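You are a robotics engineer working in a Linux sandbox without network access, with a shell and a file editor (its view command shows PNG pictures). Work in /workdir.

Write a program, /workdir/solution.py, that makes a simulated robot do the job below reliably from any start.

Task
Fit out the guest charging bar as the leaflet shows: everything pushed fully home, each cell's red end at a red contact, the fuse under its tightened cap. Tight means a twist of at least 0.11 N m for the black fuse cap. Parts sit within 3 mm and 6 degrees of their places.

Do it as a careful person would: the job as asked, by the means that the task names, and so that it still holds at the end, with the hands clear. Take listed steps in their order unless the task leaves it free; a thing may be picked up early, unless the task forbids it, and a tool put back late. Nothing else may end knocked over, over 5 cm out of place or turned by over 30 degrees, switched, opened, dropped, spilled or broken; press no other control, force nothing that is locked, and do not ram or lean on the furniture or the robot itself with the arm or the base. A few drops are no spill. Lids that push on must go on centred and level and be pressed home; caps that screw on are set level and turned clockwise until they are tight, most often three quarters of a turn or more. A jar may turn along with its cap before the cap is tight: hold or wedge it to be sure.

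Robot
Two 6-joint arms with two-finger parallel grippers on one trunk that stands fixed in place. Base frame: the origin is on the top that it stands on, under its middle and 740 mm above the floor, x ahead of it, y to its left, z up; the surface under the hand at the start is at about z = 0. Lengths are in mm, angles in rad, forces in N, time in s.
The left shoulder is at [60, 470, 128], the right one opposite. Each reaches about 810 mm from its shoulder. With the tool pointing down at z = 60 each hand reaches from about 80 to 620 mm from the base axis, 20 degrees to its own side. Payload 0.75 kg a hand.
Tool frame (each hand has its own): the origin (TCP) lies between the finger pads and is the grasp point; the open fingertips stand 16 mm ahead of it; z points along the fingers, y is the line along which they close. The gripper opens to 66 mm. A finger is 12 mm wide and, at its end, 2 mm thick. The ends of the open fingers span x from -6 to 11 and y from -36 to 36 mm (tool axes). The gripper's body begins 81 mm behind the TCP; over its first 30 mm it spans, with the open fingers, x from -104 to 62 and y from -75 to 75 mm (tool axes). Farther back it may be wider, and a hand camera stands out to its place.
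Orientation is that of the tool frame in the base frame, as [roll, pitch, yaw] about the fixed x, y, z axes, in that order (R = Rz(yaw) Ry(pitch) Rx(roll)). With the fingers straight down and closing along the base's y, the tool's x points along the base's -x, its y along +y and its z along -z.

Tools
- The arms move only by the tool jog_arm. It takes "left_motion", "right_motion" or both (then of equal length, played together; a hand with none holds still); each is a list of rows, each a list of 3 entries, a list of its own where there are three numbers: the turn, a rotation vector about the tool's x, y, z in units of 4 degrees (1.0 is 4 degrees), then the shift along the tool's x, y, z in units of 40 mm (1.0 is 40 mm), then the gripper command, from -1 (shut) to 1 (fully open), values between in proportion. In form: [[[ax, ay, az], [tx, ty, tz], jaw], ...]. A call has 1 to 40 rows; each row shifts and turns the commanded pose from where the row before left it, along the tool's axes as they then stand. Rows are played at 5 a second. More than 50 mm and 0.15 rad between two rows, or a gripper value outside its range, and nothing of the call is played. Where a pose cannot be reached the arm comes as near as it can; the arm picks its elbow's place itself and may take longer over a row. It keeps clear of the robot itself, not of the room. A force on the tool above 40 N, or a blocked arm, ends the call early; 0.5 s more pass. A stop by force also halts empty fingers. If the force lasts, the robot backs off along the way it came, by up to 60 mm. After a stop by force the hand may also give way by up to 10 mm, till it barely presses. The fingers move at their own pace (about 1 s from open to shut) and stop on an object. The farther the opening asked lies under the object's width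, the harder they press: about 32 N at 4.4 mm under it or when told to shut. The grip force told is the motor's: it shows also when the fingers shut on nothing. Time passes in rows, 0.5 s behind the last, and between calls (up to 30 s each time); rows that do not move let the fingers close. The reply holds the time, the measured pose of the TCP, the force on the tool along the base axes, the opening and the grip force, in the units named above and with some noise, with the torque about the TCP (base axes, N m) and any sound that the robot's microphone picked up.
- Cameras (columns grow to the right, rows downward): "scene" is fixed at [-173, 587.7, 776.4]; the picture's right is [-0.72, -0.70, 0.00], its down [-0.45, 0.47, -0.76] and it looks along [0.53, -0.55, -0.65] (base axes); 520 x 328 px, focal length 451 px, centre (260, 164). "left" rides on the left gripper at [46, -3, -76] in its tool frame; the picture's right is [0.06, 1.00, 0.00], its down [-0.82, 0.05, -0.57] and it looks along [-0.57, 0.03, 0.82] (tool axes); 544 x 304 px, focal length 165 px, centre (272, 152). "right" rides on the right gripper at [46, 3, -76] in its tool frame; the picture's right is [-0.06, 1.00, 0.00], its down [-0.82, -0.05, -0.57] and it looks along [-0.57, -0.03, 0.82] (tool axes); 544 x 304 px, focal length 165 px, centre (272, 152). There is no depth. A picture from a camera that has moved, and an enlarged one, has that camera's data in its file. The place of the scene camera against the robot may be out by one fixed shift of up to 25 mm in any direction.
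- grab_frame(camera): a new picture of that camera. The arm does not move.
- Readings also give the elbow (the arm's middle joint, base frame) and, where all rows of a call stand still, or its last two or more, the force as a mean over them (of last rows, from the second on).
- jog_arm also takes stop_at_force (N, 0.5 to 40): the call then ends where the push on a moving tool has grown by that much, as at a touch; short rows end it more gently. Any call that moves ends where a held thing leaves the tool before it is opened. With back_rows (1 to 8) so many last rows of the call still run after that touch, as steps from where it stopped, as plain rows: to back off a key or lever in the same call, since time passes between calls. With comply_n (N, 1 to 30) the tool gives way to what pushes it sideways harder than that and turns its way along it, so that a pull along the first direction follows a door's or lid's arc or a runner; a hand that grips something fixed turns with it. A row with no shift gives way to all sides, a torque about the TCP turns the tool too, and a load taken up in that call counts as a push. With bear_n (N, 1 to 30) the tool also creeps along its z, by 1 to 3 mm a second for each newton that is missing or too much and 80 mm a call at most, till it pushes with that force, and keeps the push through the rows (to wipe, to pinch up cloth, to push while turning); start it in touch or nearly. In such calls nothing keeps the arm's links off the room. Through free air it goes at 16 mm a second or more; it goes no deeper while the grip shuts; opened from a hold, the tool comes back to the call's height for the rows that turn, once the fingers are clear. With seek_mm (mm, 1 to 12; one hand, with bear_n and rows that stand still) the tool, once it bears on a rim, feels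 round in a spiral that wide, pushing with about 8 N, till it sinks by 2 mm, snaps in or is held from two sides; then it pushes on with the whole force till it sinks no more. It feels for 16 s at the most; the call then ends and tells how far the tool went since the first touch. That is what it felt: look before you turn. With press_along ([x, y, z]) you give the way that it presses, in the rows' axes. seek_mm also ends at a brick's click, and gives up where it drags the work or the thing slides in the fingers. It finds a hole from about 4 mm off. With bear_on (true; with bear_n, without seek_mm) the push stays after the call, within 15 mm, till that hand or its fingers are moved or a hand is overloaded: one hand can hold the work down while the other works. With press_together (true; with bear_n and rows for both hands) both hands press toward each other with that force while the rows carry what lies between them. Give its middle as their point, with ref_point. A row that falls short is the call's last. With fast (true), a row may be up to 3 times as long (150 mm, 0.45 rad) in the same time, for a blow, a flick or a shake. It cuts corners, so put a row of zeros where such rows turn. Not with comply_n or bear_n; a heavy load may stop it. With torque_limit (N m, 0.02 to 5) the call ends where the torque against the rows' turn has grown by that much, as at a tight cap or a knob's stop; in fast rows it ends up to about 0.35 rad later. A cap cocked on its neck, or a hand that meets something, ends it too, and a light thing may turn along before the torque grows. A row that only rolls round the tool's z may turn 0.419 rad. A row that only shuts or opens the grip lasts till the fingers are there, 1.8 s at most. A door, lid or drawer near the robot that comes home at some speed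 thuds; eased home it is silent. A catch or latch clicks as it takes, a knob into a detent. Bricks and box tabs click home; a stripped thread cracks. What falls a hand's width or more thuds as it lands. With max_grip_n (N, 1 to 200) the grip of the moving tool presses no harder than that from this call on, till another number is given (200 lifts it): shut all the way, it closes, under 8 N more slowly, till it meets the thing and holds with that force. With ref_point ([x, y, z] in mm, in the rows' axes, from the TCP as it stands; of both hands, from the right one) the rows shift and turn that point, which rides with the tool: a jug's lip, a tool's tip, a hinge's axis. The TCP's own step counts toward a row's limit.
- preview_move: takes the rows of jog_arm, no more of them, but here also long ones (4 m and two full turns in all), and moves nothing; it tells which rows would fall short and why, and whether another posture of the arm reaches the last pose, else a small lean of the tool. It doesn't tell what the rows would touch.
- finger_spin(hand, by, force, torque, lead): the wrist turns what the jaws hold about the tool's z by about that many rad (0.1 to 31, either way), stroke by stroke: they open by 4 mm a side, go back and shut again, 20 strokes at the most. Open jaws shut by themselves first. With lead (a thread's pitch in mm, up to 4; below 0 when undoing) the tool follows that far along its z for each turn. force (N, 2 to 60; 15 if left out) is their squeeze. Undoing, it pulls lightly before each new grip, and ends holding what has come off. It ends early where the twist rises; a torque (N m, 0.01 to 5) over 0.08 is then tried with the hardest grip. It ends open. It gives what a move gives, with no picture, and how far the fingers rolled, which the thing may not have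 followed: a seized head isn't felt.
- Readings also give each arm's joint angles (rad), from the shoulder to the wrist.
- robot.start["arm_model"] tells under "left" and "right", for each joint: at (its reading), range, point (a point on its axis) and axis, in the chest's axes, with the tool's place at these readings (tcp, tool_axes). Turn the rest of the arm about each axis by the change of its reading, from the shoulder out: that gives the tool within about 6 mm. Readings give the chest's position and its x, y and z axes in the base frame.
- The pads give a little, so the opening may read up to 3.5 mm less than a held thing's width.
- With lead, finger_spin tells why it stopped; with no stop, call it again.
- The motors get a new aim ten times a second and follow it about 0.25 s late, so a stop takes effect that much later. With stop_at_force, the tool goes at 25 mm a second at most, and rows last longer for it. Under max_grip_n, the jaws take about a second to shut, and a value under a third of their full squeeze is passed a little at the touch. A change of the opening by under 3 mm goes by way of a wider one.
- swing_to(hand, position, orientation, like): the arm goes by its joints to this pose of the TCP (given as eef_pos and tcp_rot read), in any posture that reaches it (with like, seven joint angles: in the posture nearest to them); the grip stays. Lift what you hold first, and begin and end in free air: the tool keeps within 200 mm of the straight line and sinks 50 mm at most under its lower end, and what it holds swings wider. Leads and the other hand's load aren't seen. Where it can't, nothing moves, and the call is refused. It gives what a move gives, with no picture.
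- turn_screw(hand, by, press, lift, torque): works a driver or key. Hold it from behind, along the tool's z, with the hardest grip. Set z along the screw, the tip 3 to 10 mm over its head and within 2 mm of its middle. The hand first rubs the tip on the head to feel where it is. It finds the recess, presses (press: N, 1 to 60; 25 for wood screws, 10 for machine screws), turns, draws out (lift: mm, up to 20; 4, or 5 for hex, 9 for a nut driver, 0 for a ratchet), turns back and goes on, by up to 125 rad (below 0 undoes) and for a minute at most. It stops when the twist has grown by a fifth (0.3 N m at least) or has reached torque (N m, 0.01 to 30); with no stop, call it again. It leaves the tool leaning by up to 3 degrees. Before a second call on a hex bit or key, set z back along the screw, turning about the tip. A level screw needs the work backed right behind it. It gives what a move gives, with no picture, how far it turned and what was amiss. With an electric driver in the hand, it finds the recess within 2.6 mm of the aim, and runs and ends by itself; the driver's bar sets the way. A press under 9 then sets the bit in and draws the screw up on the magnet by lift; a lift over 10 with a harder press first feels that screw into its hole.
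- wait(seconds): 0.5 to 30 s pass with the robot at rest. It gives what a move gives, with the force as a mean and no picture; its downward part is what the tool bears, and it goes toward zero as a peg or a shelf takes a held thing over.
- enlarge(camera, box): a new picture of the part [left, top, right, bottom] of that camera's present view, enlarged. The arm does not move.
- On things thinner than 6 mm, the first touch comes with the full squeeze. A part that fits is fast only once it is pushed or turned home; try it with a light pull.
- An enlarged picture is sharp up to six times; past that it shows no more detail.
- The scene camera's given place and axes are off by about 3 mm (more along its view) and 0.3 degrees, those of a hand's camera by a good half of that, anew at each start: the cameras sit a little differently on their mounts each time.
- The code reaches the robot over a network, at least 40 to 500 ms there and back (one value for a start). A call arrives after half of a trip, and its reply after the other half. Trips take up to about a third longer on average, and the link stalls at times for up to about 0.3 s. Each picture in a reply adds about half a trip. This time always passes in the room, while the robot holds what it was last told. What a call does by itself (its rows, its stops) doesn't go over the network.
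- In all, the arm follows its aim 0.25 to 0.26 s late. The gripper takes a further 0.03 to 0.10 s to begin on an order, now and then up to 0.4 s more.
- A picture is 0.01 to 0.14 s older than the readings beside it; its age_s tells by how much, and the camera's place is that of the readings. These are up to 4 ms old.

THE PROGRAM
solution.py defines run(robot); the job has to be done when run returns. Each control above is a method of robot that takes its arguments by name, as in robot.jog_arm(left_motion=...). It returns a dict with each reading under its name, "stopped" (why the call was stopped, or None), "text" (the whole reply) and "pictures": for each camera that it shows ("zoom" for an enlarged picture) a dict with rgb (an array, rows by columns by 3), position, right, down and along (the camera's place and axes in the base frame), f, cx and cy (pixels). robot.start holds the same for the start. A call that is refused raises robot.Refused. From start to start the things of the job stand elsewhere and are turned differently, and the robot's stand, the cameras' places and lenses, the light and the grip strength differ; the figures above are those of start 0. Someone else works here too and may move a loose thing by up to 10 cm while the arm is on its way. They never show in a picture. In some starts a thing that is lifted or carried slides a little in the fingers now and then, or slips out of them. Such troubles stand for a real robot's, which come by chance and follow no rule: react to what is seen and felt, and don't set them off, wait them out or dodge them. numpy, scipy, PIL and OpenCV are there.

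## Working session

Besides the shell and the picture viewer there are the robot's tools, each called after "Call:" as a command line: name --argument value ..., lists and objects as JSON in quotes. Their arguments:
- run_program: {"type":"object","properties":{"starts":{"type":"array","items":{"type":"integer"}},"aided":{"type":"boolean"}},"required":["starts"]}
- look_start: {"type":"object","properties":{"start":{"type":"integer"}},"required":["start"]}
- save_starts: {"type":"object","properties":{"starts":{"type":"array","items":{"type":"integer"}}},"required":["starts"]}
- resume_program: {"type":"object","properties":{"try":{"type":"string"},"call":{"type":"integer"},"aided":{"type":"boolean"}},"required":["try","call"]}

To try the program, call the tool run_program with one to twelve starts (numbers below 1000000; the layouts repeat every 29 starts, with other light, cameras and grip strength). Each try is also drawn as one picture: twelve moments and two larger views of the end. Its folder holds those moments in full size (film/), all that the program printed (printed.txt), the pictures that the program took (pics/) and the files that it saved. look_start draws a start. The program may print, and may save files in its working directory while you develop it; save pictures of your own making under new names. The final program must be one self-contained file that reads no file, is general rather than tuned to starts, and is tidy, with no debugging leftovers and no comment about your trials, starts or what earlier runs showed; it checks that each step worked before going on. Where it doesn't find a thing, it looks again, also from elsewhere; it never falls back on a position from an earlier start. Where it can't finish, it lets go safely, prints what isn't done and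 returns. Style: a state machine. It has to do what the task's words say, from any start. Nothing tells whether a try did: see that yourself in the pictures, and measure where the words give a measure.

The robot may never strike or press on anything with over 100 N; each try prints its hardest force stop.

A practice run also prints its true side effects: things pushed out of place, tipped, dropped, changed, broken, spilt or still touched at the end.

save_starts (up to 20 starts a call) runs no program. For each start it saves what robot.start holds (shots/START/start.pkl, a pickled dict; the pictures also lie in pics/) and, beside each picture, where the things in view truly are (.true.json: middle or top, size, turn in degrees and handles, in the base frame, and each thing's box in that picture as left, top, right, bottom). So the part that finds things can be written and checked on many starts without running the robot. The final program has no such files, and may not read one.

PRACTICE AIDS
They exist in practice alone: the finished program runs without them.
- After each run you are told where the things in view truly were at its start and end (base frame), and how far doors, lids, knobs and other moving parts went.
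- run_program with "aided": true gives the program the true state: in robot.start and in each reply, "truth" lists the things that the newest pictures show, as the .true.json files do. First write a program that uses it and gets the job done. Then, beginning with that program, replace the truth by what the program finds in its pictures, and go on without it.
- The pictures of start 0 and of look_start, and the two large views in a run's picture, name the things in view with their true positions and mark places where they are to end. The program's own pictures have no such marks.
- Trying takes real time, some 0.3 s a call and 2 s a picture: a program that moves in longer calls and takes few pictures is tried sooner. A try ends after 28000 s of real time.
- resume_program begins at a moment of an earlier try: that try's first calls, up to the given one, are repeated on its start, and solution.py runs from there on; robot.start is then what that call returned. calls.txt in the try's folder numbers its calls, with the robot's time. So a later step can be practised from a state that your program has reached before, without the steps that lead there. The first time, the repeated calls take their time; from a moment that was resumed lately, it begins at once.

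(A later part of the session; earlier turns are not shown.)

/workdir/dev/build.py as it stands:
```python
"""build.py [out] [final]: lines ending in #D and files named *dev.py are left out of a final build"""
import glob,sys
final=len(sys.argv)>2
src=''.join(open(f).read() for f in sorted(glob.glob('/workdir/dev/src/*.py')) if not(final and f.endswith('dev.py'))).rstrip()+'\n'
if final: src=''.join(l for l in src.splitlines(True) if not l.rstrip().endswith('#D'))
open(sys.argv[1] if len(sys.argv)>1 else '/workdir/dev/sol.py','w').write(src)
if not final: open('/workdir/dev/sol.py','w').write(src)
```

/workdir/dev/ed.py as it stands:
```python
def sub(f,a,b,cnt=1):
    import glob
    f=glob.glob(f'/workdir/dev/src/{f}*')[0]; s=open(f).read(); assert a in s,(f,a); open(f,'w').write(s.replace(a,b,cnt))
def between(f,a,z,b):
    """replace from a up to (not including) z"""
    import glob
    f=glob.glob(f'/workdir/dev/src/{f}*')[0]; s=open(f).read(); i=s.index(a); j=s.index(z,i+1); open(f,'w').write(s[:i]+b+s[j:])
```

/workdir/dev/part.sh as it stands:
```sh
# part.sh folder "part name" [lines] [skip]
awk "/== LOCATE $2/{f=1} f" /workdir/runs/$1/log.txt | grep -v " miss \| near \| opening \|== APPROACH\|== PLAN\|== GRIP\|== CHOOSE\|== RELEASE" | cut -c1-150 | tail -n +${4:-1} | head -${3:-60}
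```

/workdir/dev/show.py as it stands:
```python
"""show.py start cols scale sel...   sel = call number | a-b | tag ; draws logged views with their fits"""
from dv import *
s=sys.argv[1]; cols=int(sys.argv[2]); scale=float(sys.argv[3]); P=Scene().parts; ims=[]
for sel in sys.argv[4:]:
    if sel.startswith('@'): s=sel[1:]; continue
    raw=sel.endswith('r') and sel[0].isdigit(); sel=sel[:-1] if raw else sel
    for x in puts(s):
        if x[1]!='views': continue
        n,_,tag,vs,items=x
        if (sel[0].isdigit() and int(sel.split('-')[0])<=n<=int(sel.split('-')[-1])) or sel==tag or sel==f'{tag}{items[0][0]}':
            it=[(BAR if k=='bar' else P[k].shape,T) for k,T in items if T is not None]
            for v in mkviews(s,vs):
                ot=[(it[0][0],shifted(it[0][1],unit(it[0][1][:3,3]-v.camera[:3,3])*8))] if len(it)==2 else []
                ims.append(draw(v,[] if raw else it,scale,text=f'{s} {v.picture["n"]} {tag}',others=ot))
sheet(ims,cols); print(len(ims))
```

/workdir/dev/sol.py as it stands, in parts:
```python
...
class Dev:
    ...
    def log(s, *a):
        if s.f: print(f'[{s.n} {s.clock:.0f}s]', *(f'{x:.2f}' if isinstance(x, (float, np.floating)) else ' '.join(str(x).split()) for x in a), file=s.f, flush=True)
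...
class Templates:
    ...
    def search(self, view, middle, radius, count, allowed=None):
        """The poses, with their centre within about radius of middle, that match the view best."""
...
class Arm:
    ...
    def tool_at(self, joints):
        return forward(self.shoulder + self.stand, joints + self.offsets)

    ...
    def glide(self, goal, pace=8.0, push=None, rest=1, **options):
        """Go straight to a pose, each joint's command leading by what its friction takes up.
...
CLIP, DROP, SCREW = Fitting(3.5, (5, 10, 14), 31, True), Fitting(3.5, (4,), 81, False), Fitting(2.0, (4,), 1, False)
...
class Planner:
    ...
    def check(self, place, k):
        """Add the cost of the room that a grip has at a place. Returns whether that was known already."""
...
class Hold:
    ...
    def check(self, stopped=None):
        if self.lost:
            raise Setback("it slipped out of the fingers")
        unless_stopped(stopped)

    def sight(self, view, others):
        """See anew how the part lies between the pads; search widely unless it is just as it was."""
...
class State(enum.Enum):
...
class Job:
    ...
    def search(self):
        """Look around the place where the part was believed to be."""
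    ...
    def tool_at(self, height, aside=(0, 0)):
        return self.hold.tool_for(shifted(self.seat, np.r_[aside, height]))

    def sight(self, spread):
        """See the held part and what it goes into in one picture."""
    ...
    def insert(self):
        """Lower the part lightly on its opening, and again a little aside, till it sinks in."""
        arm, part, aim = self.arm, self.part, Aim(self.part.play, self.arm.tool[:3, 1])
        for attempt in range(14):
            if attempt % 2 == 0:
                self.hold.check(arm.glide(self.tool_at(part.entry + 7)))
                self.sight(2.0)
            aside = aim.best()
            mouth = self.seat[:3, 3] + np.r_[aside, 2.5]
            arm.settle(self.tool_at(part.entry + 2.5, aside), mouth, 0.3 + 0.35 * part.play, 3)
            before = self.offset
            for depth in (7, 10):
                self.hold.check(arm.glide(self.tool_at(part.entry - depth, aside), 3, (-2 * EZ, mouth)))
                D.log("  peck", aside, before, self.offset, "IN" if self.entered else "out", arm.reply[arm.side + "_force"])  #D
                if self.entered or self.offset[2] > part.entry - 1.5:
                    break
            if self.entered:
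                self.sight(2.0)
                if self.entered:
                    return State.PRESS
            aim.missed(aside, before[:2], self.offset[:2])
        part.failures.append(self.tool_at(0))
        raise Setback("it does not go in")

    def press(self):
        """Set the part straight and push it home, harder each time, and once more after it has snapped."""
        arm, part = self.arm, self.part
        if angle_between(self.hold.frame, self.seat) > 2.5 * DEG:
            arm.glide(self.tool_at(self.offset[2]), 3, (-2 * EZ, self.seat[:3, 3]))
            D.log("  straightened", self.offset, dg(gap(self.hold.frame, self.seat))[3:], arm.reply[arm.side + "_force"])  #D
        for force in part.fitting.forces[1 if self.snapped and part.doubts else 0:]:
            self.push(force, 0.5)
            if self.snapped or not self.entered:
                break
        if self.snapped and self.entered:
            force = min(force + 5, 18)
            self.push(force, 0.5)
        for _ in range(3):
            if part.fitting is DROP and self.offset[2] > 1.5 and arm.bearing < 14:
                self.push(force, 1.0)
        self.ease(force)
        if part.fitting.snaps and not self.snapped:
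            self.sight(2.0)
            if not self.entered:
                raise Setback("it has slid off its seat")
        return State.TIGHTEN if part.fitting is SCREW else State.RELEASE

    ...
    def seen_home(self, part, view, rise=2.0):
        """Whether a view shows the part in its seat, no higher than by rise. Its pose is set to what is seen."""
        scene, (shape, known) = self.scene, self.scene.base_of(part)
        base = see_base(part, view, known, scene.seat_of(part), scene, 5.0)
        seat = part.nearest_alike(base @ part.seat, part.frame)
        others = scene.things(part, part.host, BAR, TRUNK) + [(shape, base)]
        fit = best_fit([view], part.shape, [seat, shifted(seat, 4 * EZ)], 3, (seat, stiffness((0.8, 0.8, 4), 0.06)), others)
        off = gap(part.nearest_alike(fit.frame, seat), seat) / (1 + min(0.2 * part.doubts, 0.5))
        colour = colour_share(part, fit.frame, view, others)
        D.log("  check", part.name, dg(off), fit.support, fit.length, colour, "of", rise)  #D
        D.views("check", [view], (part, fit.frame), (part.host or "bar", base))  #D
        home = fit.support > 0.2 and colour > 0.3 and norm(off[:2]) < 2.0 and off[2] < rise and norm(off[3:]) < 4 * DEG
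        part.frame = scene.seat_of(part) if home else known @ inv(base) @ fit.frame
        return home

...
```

```bash
cd /workdir/runs; grep -h "check fuse \[" 02[013]*/log.txt | awk '{print $(NF-4), $(NF-3)}' | sort -n | tr '\n' ';'; echo; grep -n "check fuse \[" 023_start42/log.txt 021_start19/log.txt; bash /workdir/dev/part.sh 023_start42 "fuse" 60 | grep -v " base \|in hand\|offset" | sed -n '6,34p'; cd ../dev; python3 show.py 023_start42 3 1 check0 @021_start19 check0
```

```text
0.16 39.30;0.17 36.46;0.20 42.25;0.43 40.48;0.47 40.65;0.49 41.33;0.49 42.33;0.51 41.12;0.51 42.62;0.52 41.63;0.52 41.76;0.53 40.45;0.53 41.40;0.53 41.94;0.53 42.24;0.54 39.62;0.54 42.51;0.55 41.67;0.55 41.86;0.55 42.85;0.56 40.33;0.56 40.95;0.56 41.90;0.56 42.20;0.57 41.59;0.57 41.90;0.60 40.33;0.60 41.46;0.61 40.65;0.61 42.79;0.62 40.78;0.62 41.45;0.62 41.84;0.64 41.51;0.65 40.14;0.65 40.74;0.65 41.35;0.68 41.87;0.68 42.16;
023_start42/log.txt:57:[74 158s] check fuse [ 0.1 0.2 -3.5 -2.2 1.2 0. ] 0.17 36.46 1.00 of 2.00
023_start42/log.txt:59:[76 163s] check fuse [ 0. 0.4 -1.8 -4.2 0.4 -0. ] 0.16 39.30 1.00 of 2.00
023_start42/log.txt:96:[104 219s] check fuse [ 0.1 -0. -0.3 0.8 0.8 0. ] 0.68 41.87 1.00 of 2.00
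021_start19/log.txt:67:[88 173s] check fuse [ 0.3 0.1 0.2 -1.7 2.8 0. ] 0.20 42.25 1.00 of 2.20
021_start19/log.txt:107:[125 239s] check fuse [-0.1 0.6 -0.6 -1.4 -1.6 -0. ] 0.49 41.33 1.00 of 2.20
[61 136s] room 4.14 leeway 0.45 support 0.51
[61 136s] == INSERT fuse cpu 29
[67 146s] peck [0. 0.] [ 0.85 0.93 22.66] [ 1.72 1.95 12.59] IN [-0.1, 2.1, 19.0]
[68 146s] slid [-5. -0.6 -0.4 0.4 -2.8 -0.1] 3.01
[68 146s] == PRESS fuse cpu 29
[69 150s] press 4 [ 0.97 -2.17 8.53] [-1.7 -0.6 -0. ] [1.9, 3.8, 18.9]
[70 151s] eased [ 0.96 -1.87 8.33] [-0.9, 1.4, 5.7]
[72 155s] == CHECK fuse cpu 29
[74 158s] check fuse [ 0.1 0.2 -3.5 -2.2 1.2 0. ] 0.17 36.46 1.00 of 2.00
[76 163s] check fuse [ 0. 0.4 -1.8 -4.2 0.4 -0. ] 0.16 39.30 1.00 of 2.00
[76 163s] SETBACK it is not home
[76 163s] == RECOVER fuse cpu 30
[76 163s] == LOCATE fuse cpu 30
[80 168s] located [ 283.1 -293.6 45.1 64.1 15. -4. ] [0.24 0.62 0.35] 1.00 moved [-1.4 24.4 17.9 69.1 3.5 -0.7]
[80 168s] leg right w 6.30 tilt -20.00 tool [ 285. -324.9 67.3 177.9 45. -89. ] goal [ 284.5 -318.4 29. 0. 0. 165.6] True
[89 191s] == CARRY fuse cpu 32
[92 199s] slid [ 0.5 0.2 3.2 0.1 -1.4 0. ] 1.64
[92 199s] room 5.08 leeway 0.32 support 0.66
[92 199s] == INSERT fuse cpu 33
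[96 206s] peck [0. 0.] [-0.12 0.36 20.82] [0.16 0.22 9.91] IN [0.1, -2.1, 4.2]
[97 206s] == PRESS fuse cpu 33
[98 209s] press 4 [0.11 0.82 2.98] [ 0.2 -0.6 0. ] [4.5, 0.4, 7.3]
[99 210s] press 4 [ 0.67 1.34 -0.48] [ 0.3 -0.9 0. ] [4.4, -1.5, 13.0]
[100 212s] eased [ 1.46 2.01 -0.45] [6.9, -0.3, 3.9]
[102 216s] == CHECK fuse cpu 33
[104 219s] check fuse [ 0.1 -0. -0.3 0.8 0.8 0. ] 0.68 41.87 1.00 of 2.00
[104 219s] == LOCATE fuse cap cpu 33
[108 226s] located [ 222.6 -288.4 0.7 -0. 0. 162.2] [0.54 0.53 0.54] 1.00 moved [-1. -1.3 -1.2 0. -0. 0. ]
[108 226s] leg right w 24 tilt -0.00 tool [ 222.6 -288.4 26.7 180. 0. 177.2] goal [ 284.5 -318.4 40. 0. 0. 75.6] True
5
```

View /tmp/m.jpg

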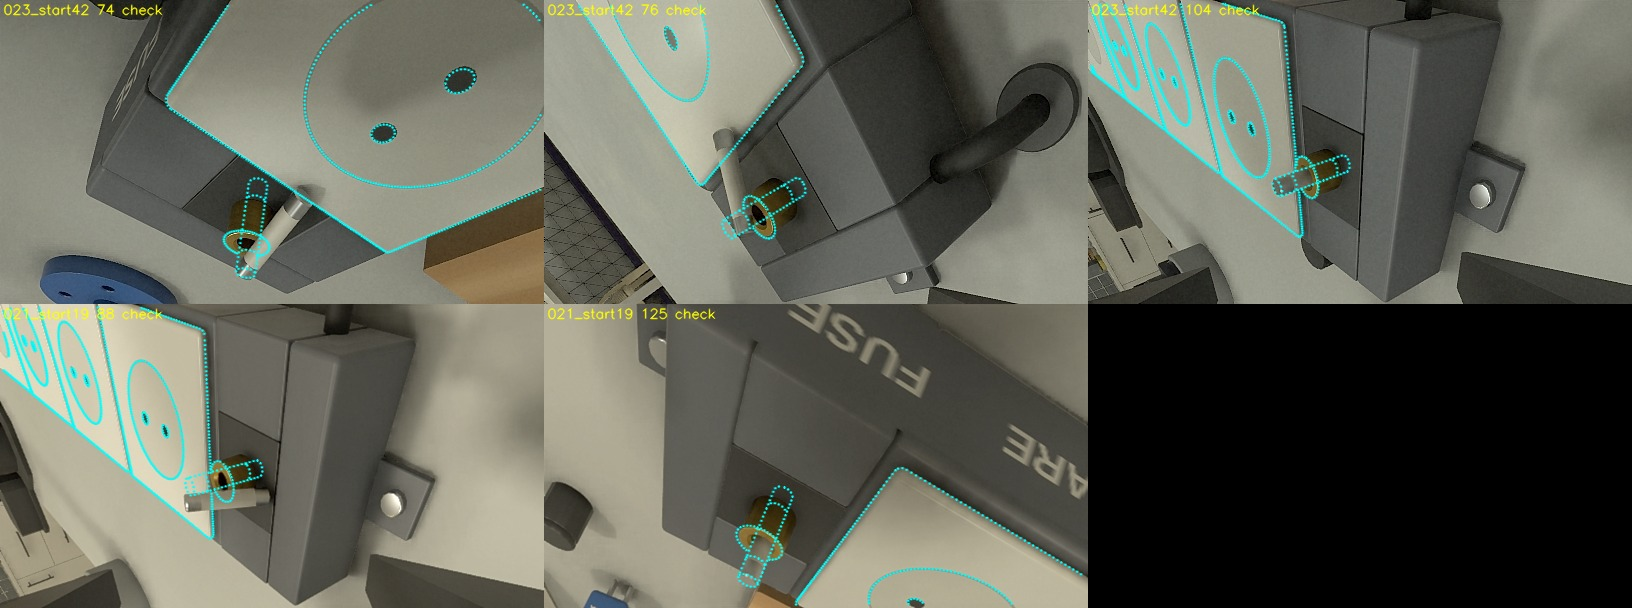

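```bash
cd /workdir/runs; cat > /workdir/dev/st_fuse.py <<'E'
import sys,glob,re
for run in sys.argv[2:]:
  for d in sorted(glob.glob(f'/workdir/runs/{run}_start*'),key=lambda d:int(d.split('start')[1])):
    cur='';out=[]
    for l in open(d+'/log.txt'):
        m=re.search(r'== (\w+) (.*) cpu',l)
        if m: cur=m[2]; st=m[1]; continue
        if sys.argv[1]!=cur: continue
        v=[[float(x) for x in g.replace(',',' ').split()] for g in re.findall(r'\[([-\d. ,e+]+)\]',l)]
        if ' leg ' in l and 'True' in l: m=re.search(r'w ([\d.]+) tilt ([-\d.]+)',l); out.append(f'<t{float(m[2]):.0f}>')
        elif ' peck ' in l: out.append(f'{"P" if "IN" in l else "p"}{v[2][2]:.1f}/{v[3][2]:.0f}N')
        elif ' in hand ' in l: out.append(f'h({v[0][0]:.0f},{v[0][2]:.0f},{v[0][4]:.0f}d,{l.split()[-2][1:]})')
        elif ' press ' in l: out.append(f'F{v[0][2]:.1f}/{v[2][2]:.0f}N')
        elif 'SETBACK' in l: out.append('!')
    print(d.split('start')[1],' '.join(out).replace('-0,','0,').replace('-0d','0d').replace('(0,0,0d,','(')[:260])
E
python3 /workdir/dev/st_fuse.py fuse 021 023; grep -h " check " 02[13]*/log.txt | sed 's/.* check //; s/\[.*\]/|/' | python3 -c "
import sys,collections
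D=collections.defaultdict(list)
for l in sys.stdin:
    a,b=l.split('|'); D[a].append(float(b.split()[0]))
for k,v in D.items(): print(k,len(v),sorted(v)[:9])"
```

```text
fuse  27 [0.16, 0.17, 0.2, 0.49, 0.49, 0.51, 0.52, 0.53, 0.53]
fuse cap  46 [0.49, 0.49, 0.5, 0.51, 0.51, 0.51, 0.52, 0.52, 0.53]
green blanking plug  46 [0.69, 0.71, 0.71, 0.71, 0.72, 0.73, 0.73, 0.73, 0.74]
silver battery charger  45 [0.49, 0.5, 0.51, 0.53, 0.53, 0.53, 0.54, 0.54, 0.54]
purple cell  93 [0.53, 0.55, 0.56, 0.56, 0.57, 0.57, 0.58, 0.59, 0.6]
red travel adaptor  45 [0.61, 0.62, 0.62, 0.62, 0.63, 0.63, 0.65, 0.65, 0.65]
black USB charger  50 [0.78, 0.8, 0.8, 0.8, 0.81, 0.81, 0.81, 0.82, 0.82]
white USB charger  46 [0.42, 0.44, 0.47, 0.5, 0.52, 0.53, 0.53, 0.53, 0.54]
blue flat-pin charger  46 [0.68, 0.7, 0.71, 0.71, 0.72, 0.73, 0.74, 0.74, 0.74]
teal mini fan  46 [0.6, 0.62, 0.63, 0.64, 0.64, 0.64, 0.64, 0.64, 0.65]
yellow night light  58 [0.03, 0.04, 0.1, 0.1, 0.63, 0.63, 0.64, 0.67, 0.7]Traceback (most recent call last):
  File "/workdir/dev/st_fuse.py", line 13, in <module>
    elif ' press ' in l: out.append(f'F{v[0][2]:.1f}/{v[2][2]:.0f}N')
                                                      ~^^^
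IndexError: list index out of range
```

```bash
cd /workdir/runs; sed -i 's/{v\[2\]\[2\]:.0f}N.)$/{v[-1][2]:.0f}N'"'"')/' /workdir/dev/st_fuse.py; python3 /workdir/dev/st_fuse.py fuse 020 021 023
```

```text
0 <t-0> h(2,-1,2d,.58) h(.56) p17.6/19N p17.5/22N h(-12,-1,-21d,.90) P11.1/6N h(-4,-2,-7d,.59) F5.9/7N F0.0/6N
1 <t-0> h(2,-3,4d,.46) h(.52) P10.4/5N h(2,-3,11d,.42) F5.5/5N F4.8/21N F4.7/23N F4.7/24N
2 <t-0> h(3,-2,4d,.51) h(.53) P10.6/5N h(0,1,0d,.43) F3.5/5N F1.1/15N
3 <t-0> h(2,-2,3d,.44) h(.52) P9.4/6N h(3,0,4d,.38) F2.6/13N F1.3/16N
4 <t-0> h(2,-2,4d,.51) h(.49) P10.0/5N h(1,-1,9d,.58) F4.5/5N F3.0/24N F2.9/22N F2.9/24N
6 <t-0> h(3,-1,0d,.55) h(.48) p20.7/25N p19.4/26N h(-10,-1,-18d,.85) P11.5/6N h(-4,0,-7d,.72) F4.7/6N F-0.5/4N
7 <t-0> h(2,0,6d,.44) h(.44) P10.4/5N h(.46) F3.6/6N F-0.4/6N
8 <t-10> h(3,2,7d,.56) h(.55) P11.6/7N h(0,0,2d,.61) F4.8/7N F-0.1/13N
9 <t-0> h(2,-3,4d,.49) h(.50) P9.6/6N h(1,-1,8d,.54) F3.6/7N F2.9/22N F2.6/20N F1.7/22N
10 <t-0> h(3,-2,1d,.58) h(.50) P10.6/8N h(-5,0,-9d,.63) F4.0/8N F2.8/22N F2.7/24N F2.8/24N
12 <t-0> h(3,-1,2d,.55) h(.47) P9.8/7N h(-2,0,-3d,.48) F2.8/7N F1.4/19N
13 <t-0> h(4,-2,2d,.55) h(.50) P10.6/7N h(.44) F3.9/6N F1.9/21N F2.0/22N F2.0/20N
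11 <t-0> h(-2,-2,4d,.60) h(2,0,-4d,.60) P10.4/6N h(-5,-1,-10d,.57) p16.7/16N h(8,-2,18d,.45) P9.7/6N h(0,-2,0d,.56) F3.6/8N F3.5/27N F3.5/22N F3.5/22N
14 <t-0> h(.49) h(.51) P10.1/4N h(1,-2,0d,.44) F4.2/6N F2.3/22N F2.3/20N F2.3/17N
15 <t-0> h(-1,0,0d,.46) h(.52) P9.9/5N h(-1,0,0d,.46) F2.5/5N F1.9/17N F1.8/18N F1.8/16N
16 <t-0> h(.49) h(.57) P10.3/5N h(-1,0,0d,.45) F3.8/6N F1.9/17N F1.9/14N F1.9/16N
17 <t-0> h(1,0,0d,.43) h(0,-1,0d,.53) P11.2/6N h(1,1,7d,.55) F3.8/5N F-0.0/7N
18 <t-0> h(2,0,0d,.42) h(.52) P11.1/7N h(-7,-2,-12d,.60) P12.3/8N h(.50) F6.6/7N F2.6/13N F2.5/13N F2.2/20N
19 <t-0> h(2,-1,1d,.56) h(.49) p18.6/24N p17.2/20N h(-6,1,-10d,.41) p16.1/19N p15.2/22N P11.4/9N h(0,1,0d,.49) F3.8/7N F1.9/16N F1.8/17N F1.7/16N ! <t10> h(1,0,0d,.62) h(.59) p20.2/31N P9.7/8N h(-2,0,0d,.49) F6.7/12N F1.7/16N F1.6/16N F1.6/17N
20 <t-0> h(0,-1,0d,.44) h(0,-1,0d,.55) P10.1/6N h(-6,0,-13d,.66) p14.5/6N P10.6/5N h(.60) F6.4/6N F1.8/8N F1.8/9N F1.7/11N
21 <t-0> h(.46) h(0,-1,0d,.52) p17.0/22N P10.1/5N h(-2,0,0d,.48) F2.2/5N F-2.1/5N
22 <t-0> h(2,0,0d,.51) h(0,-1,0d,.56) P11.1/6N h(0,-1,0d,.49) F4.3/6N F2.3/13N F2.2/18N F2.2/17N
23 <t-0> h(2,-1,0d,.44) h(.54) P10.9/6N h(1,1,7d,.55) F2.9/6N F-1.0/7N
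24 <t-0> h(-1,-2,0d,.53) h(1,-1,0d,.52) P10.2/6N h(0,1,0d,.50) F3.1/2N F1.0/16N
26 <t-0> h(0,-1,0d,.43) h(0,-1,0d,.53) p18.9/22N P12.6/6N h(-3,2,-5d,.58) F3.3/6N F-0.4/4N
27 <t-0> h(1,0,0d,.48) h(0,-1,0d,.54) P11.6/6N h(0,-2,0d,.46) F5.9/5N F2.6/17N
28 <t-0> h(3,-2,6d,.53) h(.55) P10.1/6N h(0,1,0d,.45) F2.6/5N F0.7/11N
29 <t-0> h(2,0,0d,.45) h(0,-1,0d,.49) P10.7/6N h(0,1,5d,.52) F3.6/6N F-0.1/14N
31 <t-0> h(1,0,0d,.50) h(0,-1,0d,.54) P10.3/5N h(.49) F4.9/6N F1.8/19N
33 <t10> h(-13,0,-23d,.63) h(2,0,6d,.52) P10.3/6N h(0,-1,0d,.45) F4.0/6N F-1.2/6N
36 <t-0> h(1,-2,4d,.46) h(.50) P9.7/4N h(-1,4,2d,.51) F1.2/4N
37 <t-10> h(5,1,8d,.55) h(.56) P10.5/7N h(-1,0,0d,.62) F3.7/7N F-0.3/11N
38 <t-0> h(0,-1,0d,.48) h(.45) P10.7/6N h(.49) F3.4/7N F-0.2/15N
41 <t-0> h(2,-3,4d,.53) h(.48) P11.4/5N h(.46) F5.4/6N F0.8/13N
42 <t-0> h(1,-2,0d,.51) h(.57) P12.6/19N h(-5,0,-3d,.63) F8.5/19N ! <t-20> h(0,3,-1d,.66) h(.78) P9.9/4N h(.63) F3.0/7N F-0.5/13N
53 <t-0> h(-2,1,-4d,.51) h(.53) P9.3/4N h(.55) F3.1/6N F-1.5/7N
```

```bash
cd /workdir/dev; python3 - <<'E'
import sys; sys.path.insert(0,'/workdir/dev')
from ed import *
sub('80',"home = fit.support > 0.2 and","home = fit.support > 0.3 and")
sub('80',"""            if attempt % 2 == 0:
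                self.hold.check(arm.glide(self.tool_at(part.entry + 7)))
                self.sight(2.0)
""","""            self.hold.check(arm.glide(self.tool_at(part.entry + 7)))
            self.sight(2.0)
""")
sub('80',"for attempt in range(14):","for _ in range(14):")
sub('80',"""            if self.entered:
                self.sight(2.0)
                if self.entered:
                    return State.PRESS
""","""            if self.entered and self.truly_entered():
                return State.PRESS
""")
sub('80',"""    def press(self):""",'''    def truly_entered(self):
        """A part may have slid in the fingers instead: one that drops in must meet no force, any other is looked at."""
        if self.part.fitting is DROP:
            return self.arm.bearing < 13.5
        self.sight(2.0)
        return self.entered

    def press(self):''')
E
python3 build.py; python3 /workdir/dev/st_fuse.py "fuse cap" 021 023
```

```text
11 <t-0> h(0,2,0d,.49) h(.52) P3.4/15N h(0,-1,0d,.55) F3.2/14N
14 <t-0> h(-2,0,0d,.48) h(0,1,0d,.50) P3.7/14N h(-3,-1,-1d,.47) F4.4/20N
15 <t-0> h(-2,1,0d,.49) h(.51) p6.7/16N P3.9/13N h(-1,0,0d,.48) F3.8/18N
16 ! <t-0> h(-1,1,0d,.47) h(.50) p6.2/17N P4.1/23N h(-2,2,0d,.46) F1.8/16N
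17 <t-0> h(0,1,0d,.48) h(.50) P4.3/16N h(.51) F4.1/11N
18 <t-0> h(1,2,0d,.44) h(.45) p6.2/22N P3.0/26N h(0,-1,0d,.48) F4.0/18N
19 <t-0> h(1,2,0d,.48) h(.49) P5.7/19N h(1,-3,0d,.40) P5.2/21N h(0,2,0d,.55) F3.9/19N
20 <t-0> h(0,1,0d,.45) h(.50) p7.6/18N P5.5/4N h(.50) F5.5/13N
21 <t-0> h(2,0,0d,.49) h(.51) P4.0/17N h(.52) F4.0/17N
22 <t-0> h(0,1,0d,.51) h(.52) P3.9/12N h(.49) F4.2/19N
23 <t-0> h(0,1,4d,.50) h(.56) p7.2/23N p7.1/24N h(-1,-1,0d,.47) p6.5/25N P5.5/22N h(-2,-2,-5d,.54) h(.55) p6.5/26N P3.1/18N h(0,-1,0d,.52) F3.9/19N
24 <t-0> h(0,1,0d,.54) h(.57) P4.7/8N h(-4,-1,-13d,.56) F5.0/21N
26 <t-0> h(0,1,0d,.49) h(.50) p6.9/22N p6.9/20N h(-1,1,0d,.44) P3.3/11N h(0,-1,0d,.47) F3.6/14N
27 h(-1,1,-6d,.48) <t-0> h(1,2,0d,.50) h(.52) p6.7/15N p7.3/20N h(-1,-1,-4d,.47) p7.7/17N p7.7/22N h(-1,1,0d,.44) P5.9/15N h(-1,1,0d,.41) F4.3/13N
28 <t-0> ! ! <t-0> h(1,-1,0d,.47) h(.51) P4.2/27N h(.51) F4.0/24N
29 <t-0> h(0,1,0d,.47) h(.52) p6.4/22N P5.3/24N h(-1,-2,-3d,.51) P3.2/20N h(0,-1,0d,.52) F3.2/20N
31 <t-0> h(-2,0,0d,.49) h(0,1,0d,.50) p6.7/22N P2.9/15N h(-1,-1,0d,.49) F3.5/20N
33 <t-0> h(-1,1,0d,.49) h(.53) p6.5/25N p6.2/25N P4.9/27N h(-2,-2,-5d,.53) h(.55) P5.3/20N h(.47) F2.7/10N
36 h(-3,0,0d,.38) <t-0> h(-1,0,0d,.40) h(.45) P3.3/17N h(-2,-1,0d,.46) F4.1/16N
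37 <t-0> h(1,-1,0d,.49) h(.48) P2.7/17N h(3,-2,0d,.50) F4.1/20N
38 <t-0> h(-1,-3,-4d,.45) h(0,1,0d,.52) p6.6/24N P5.1/23N h(-1,-2,0d,.48) h(.50) p6.7/24N p6.7/26N h(0,-1,0d,.41) P3.5/15N h(-1,1,0d,.47) F1.9/14N
41 <t-0> h(-1,1,0d,.44) h(.50) p6.8/22N P5.2/21N h(-1,-2,0d,.44) h(.45) P5.5/21N h(0,-2,0d,.46) p6.5/21N h(0,-2,-4d,.47) p6.9/24N P5.4/15N h(-1,-2,0d,.50) h(.50) P3.9/20N h(.49) F4.0/19N
42 <t-0> h(1,0,3d,.51) h(.54) P3.9/23N h(.50) F4.1/23N
53 <t-0> h(0,2,0d,.53) h(.55) P4.5/20N h(.56) F4.0/20N
```

```bash
cd /workdir/dev; python3 build.py /workdir/solution.py; python3 -c "
import ast;ast.parse(open('/workdir/solution.py').read())"
```

```text
(no output)
```

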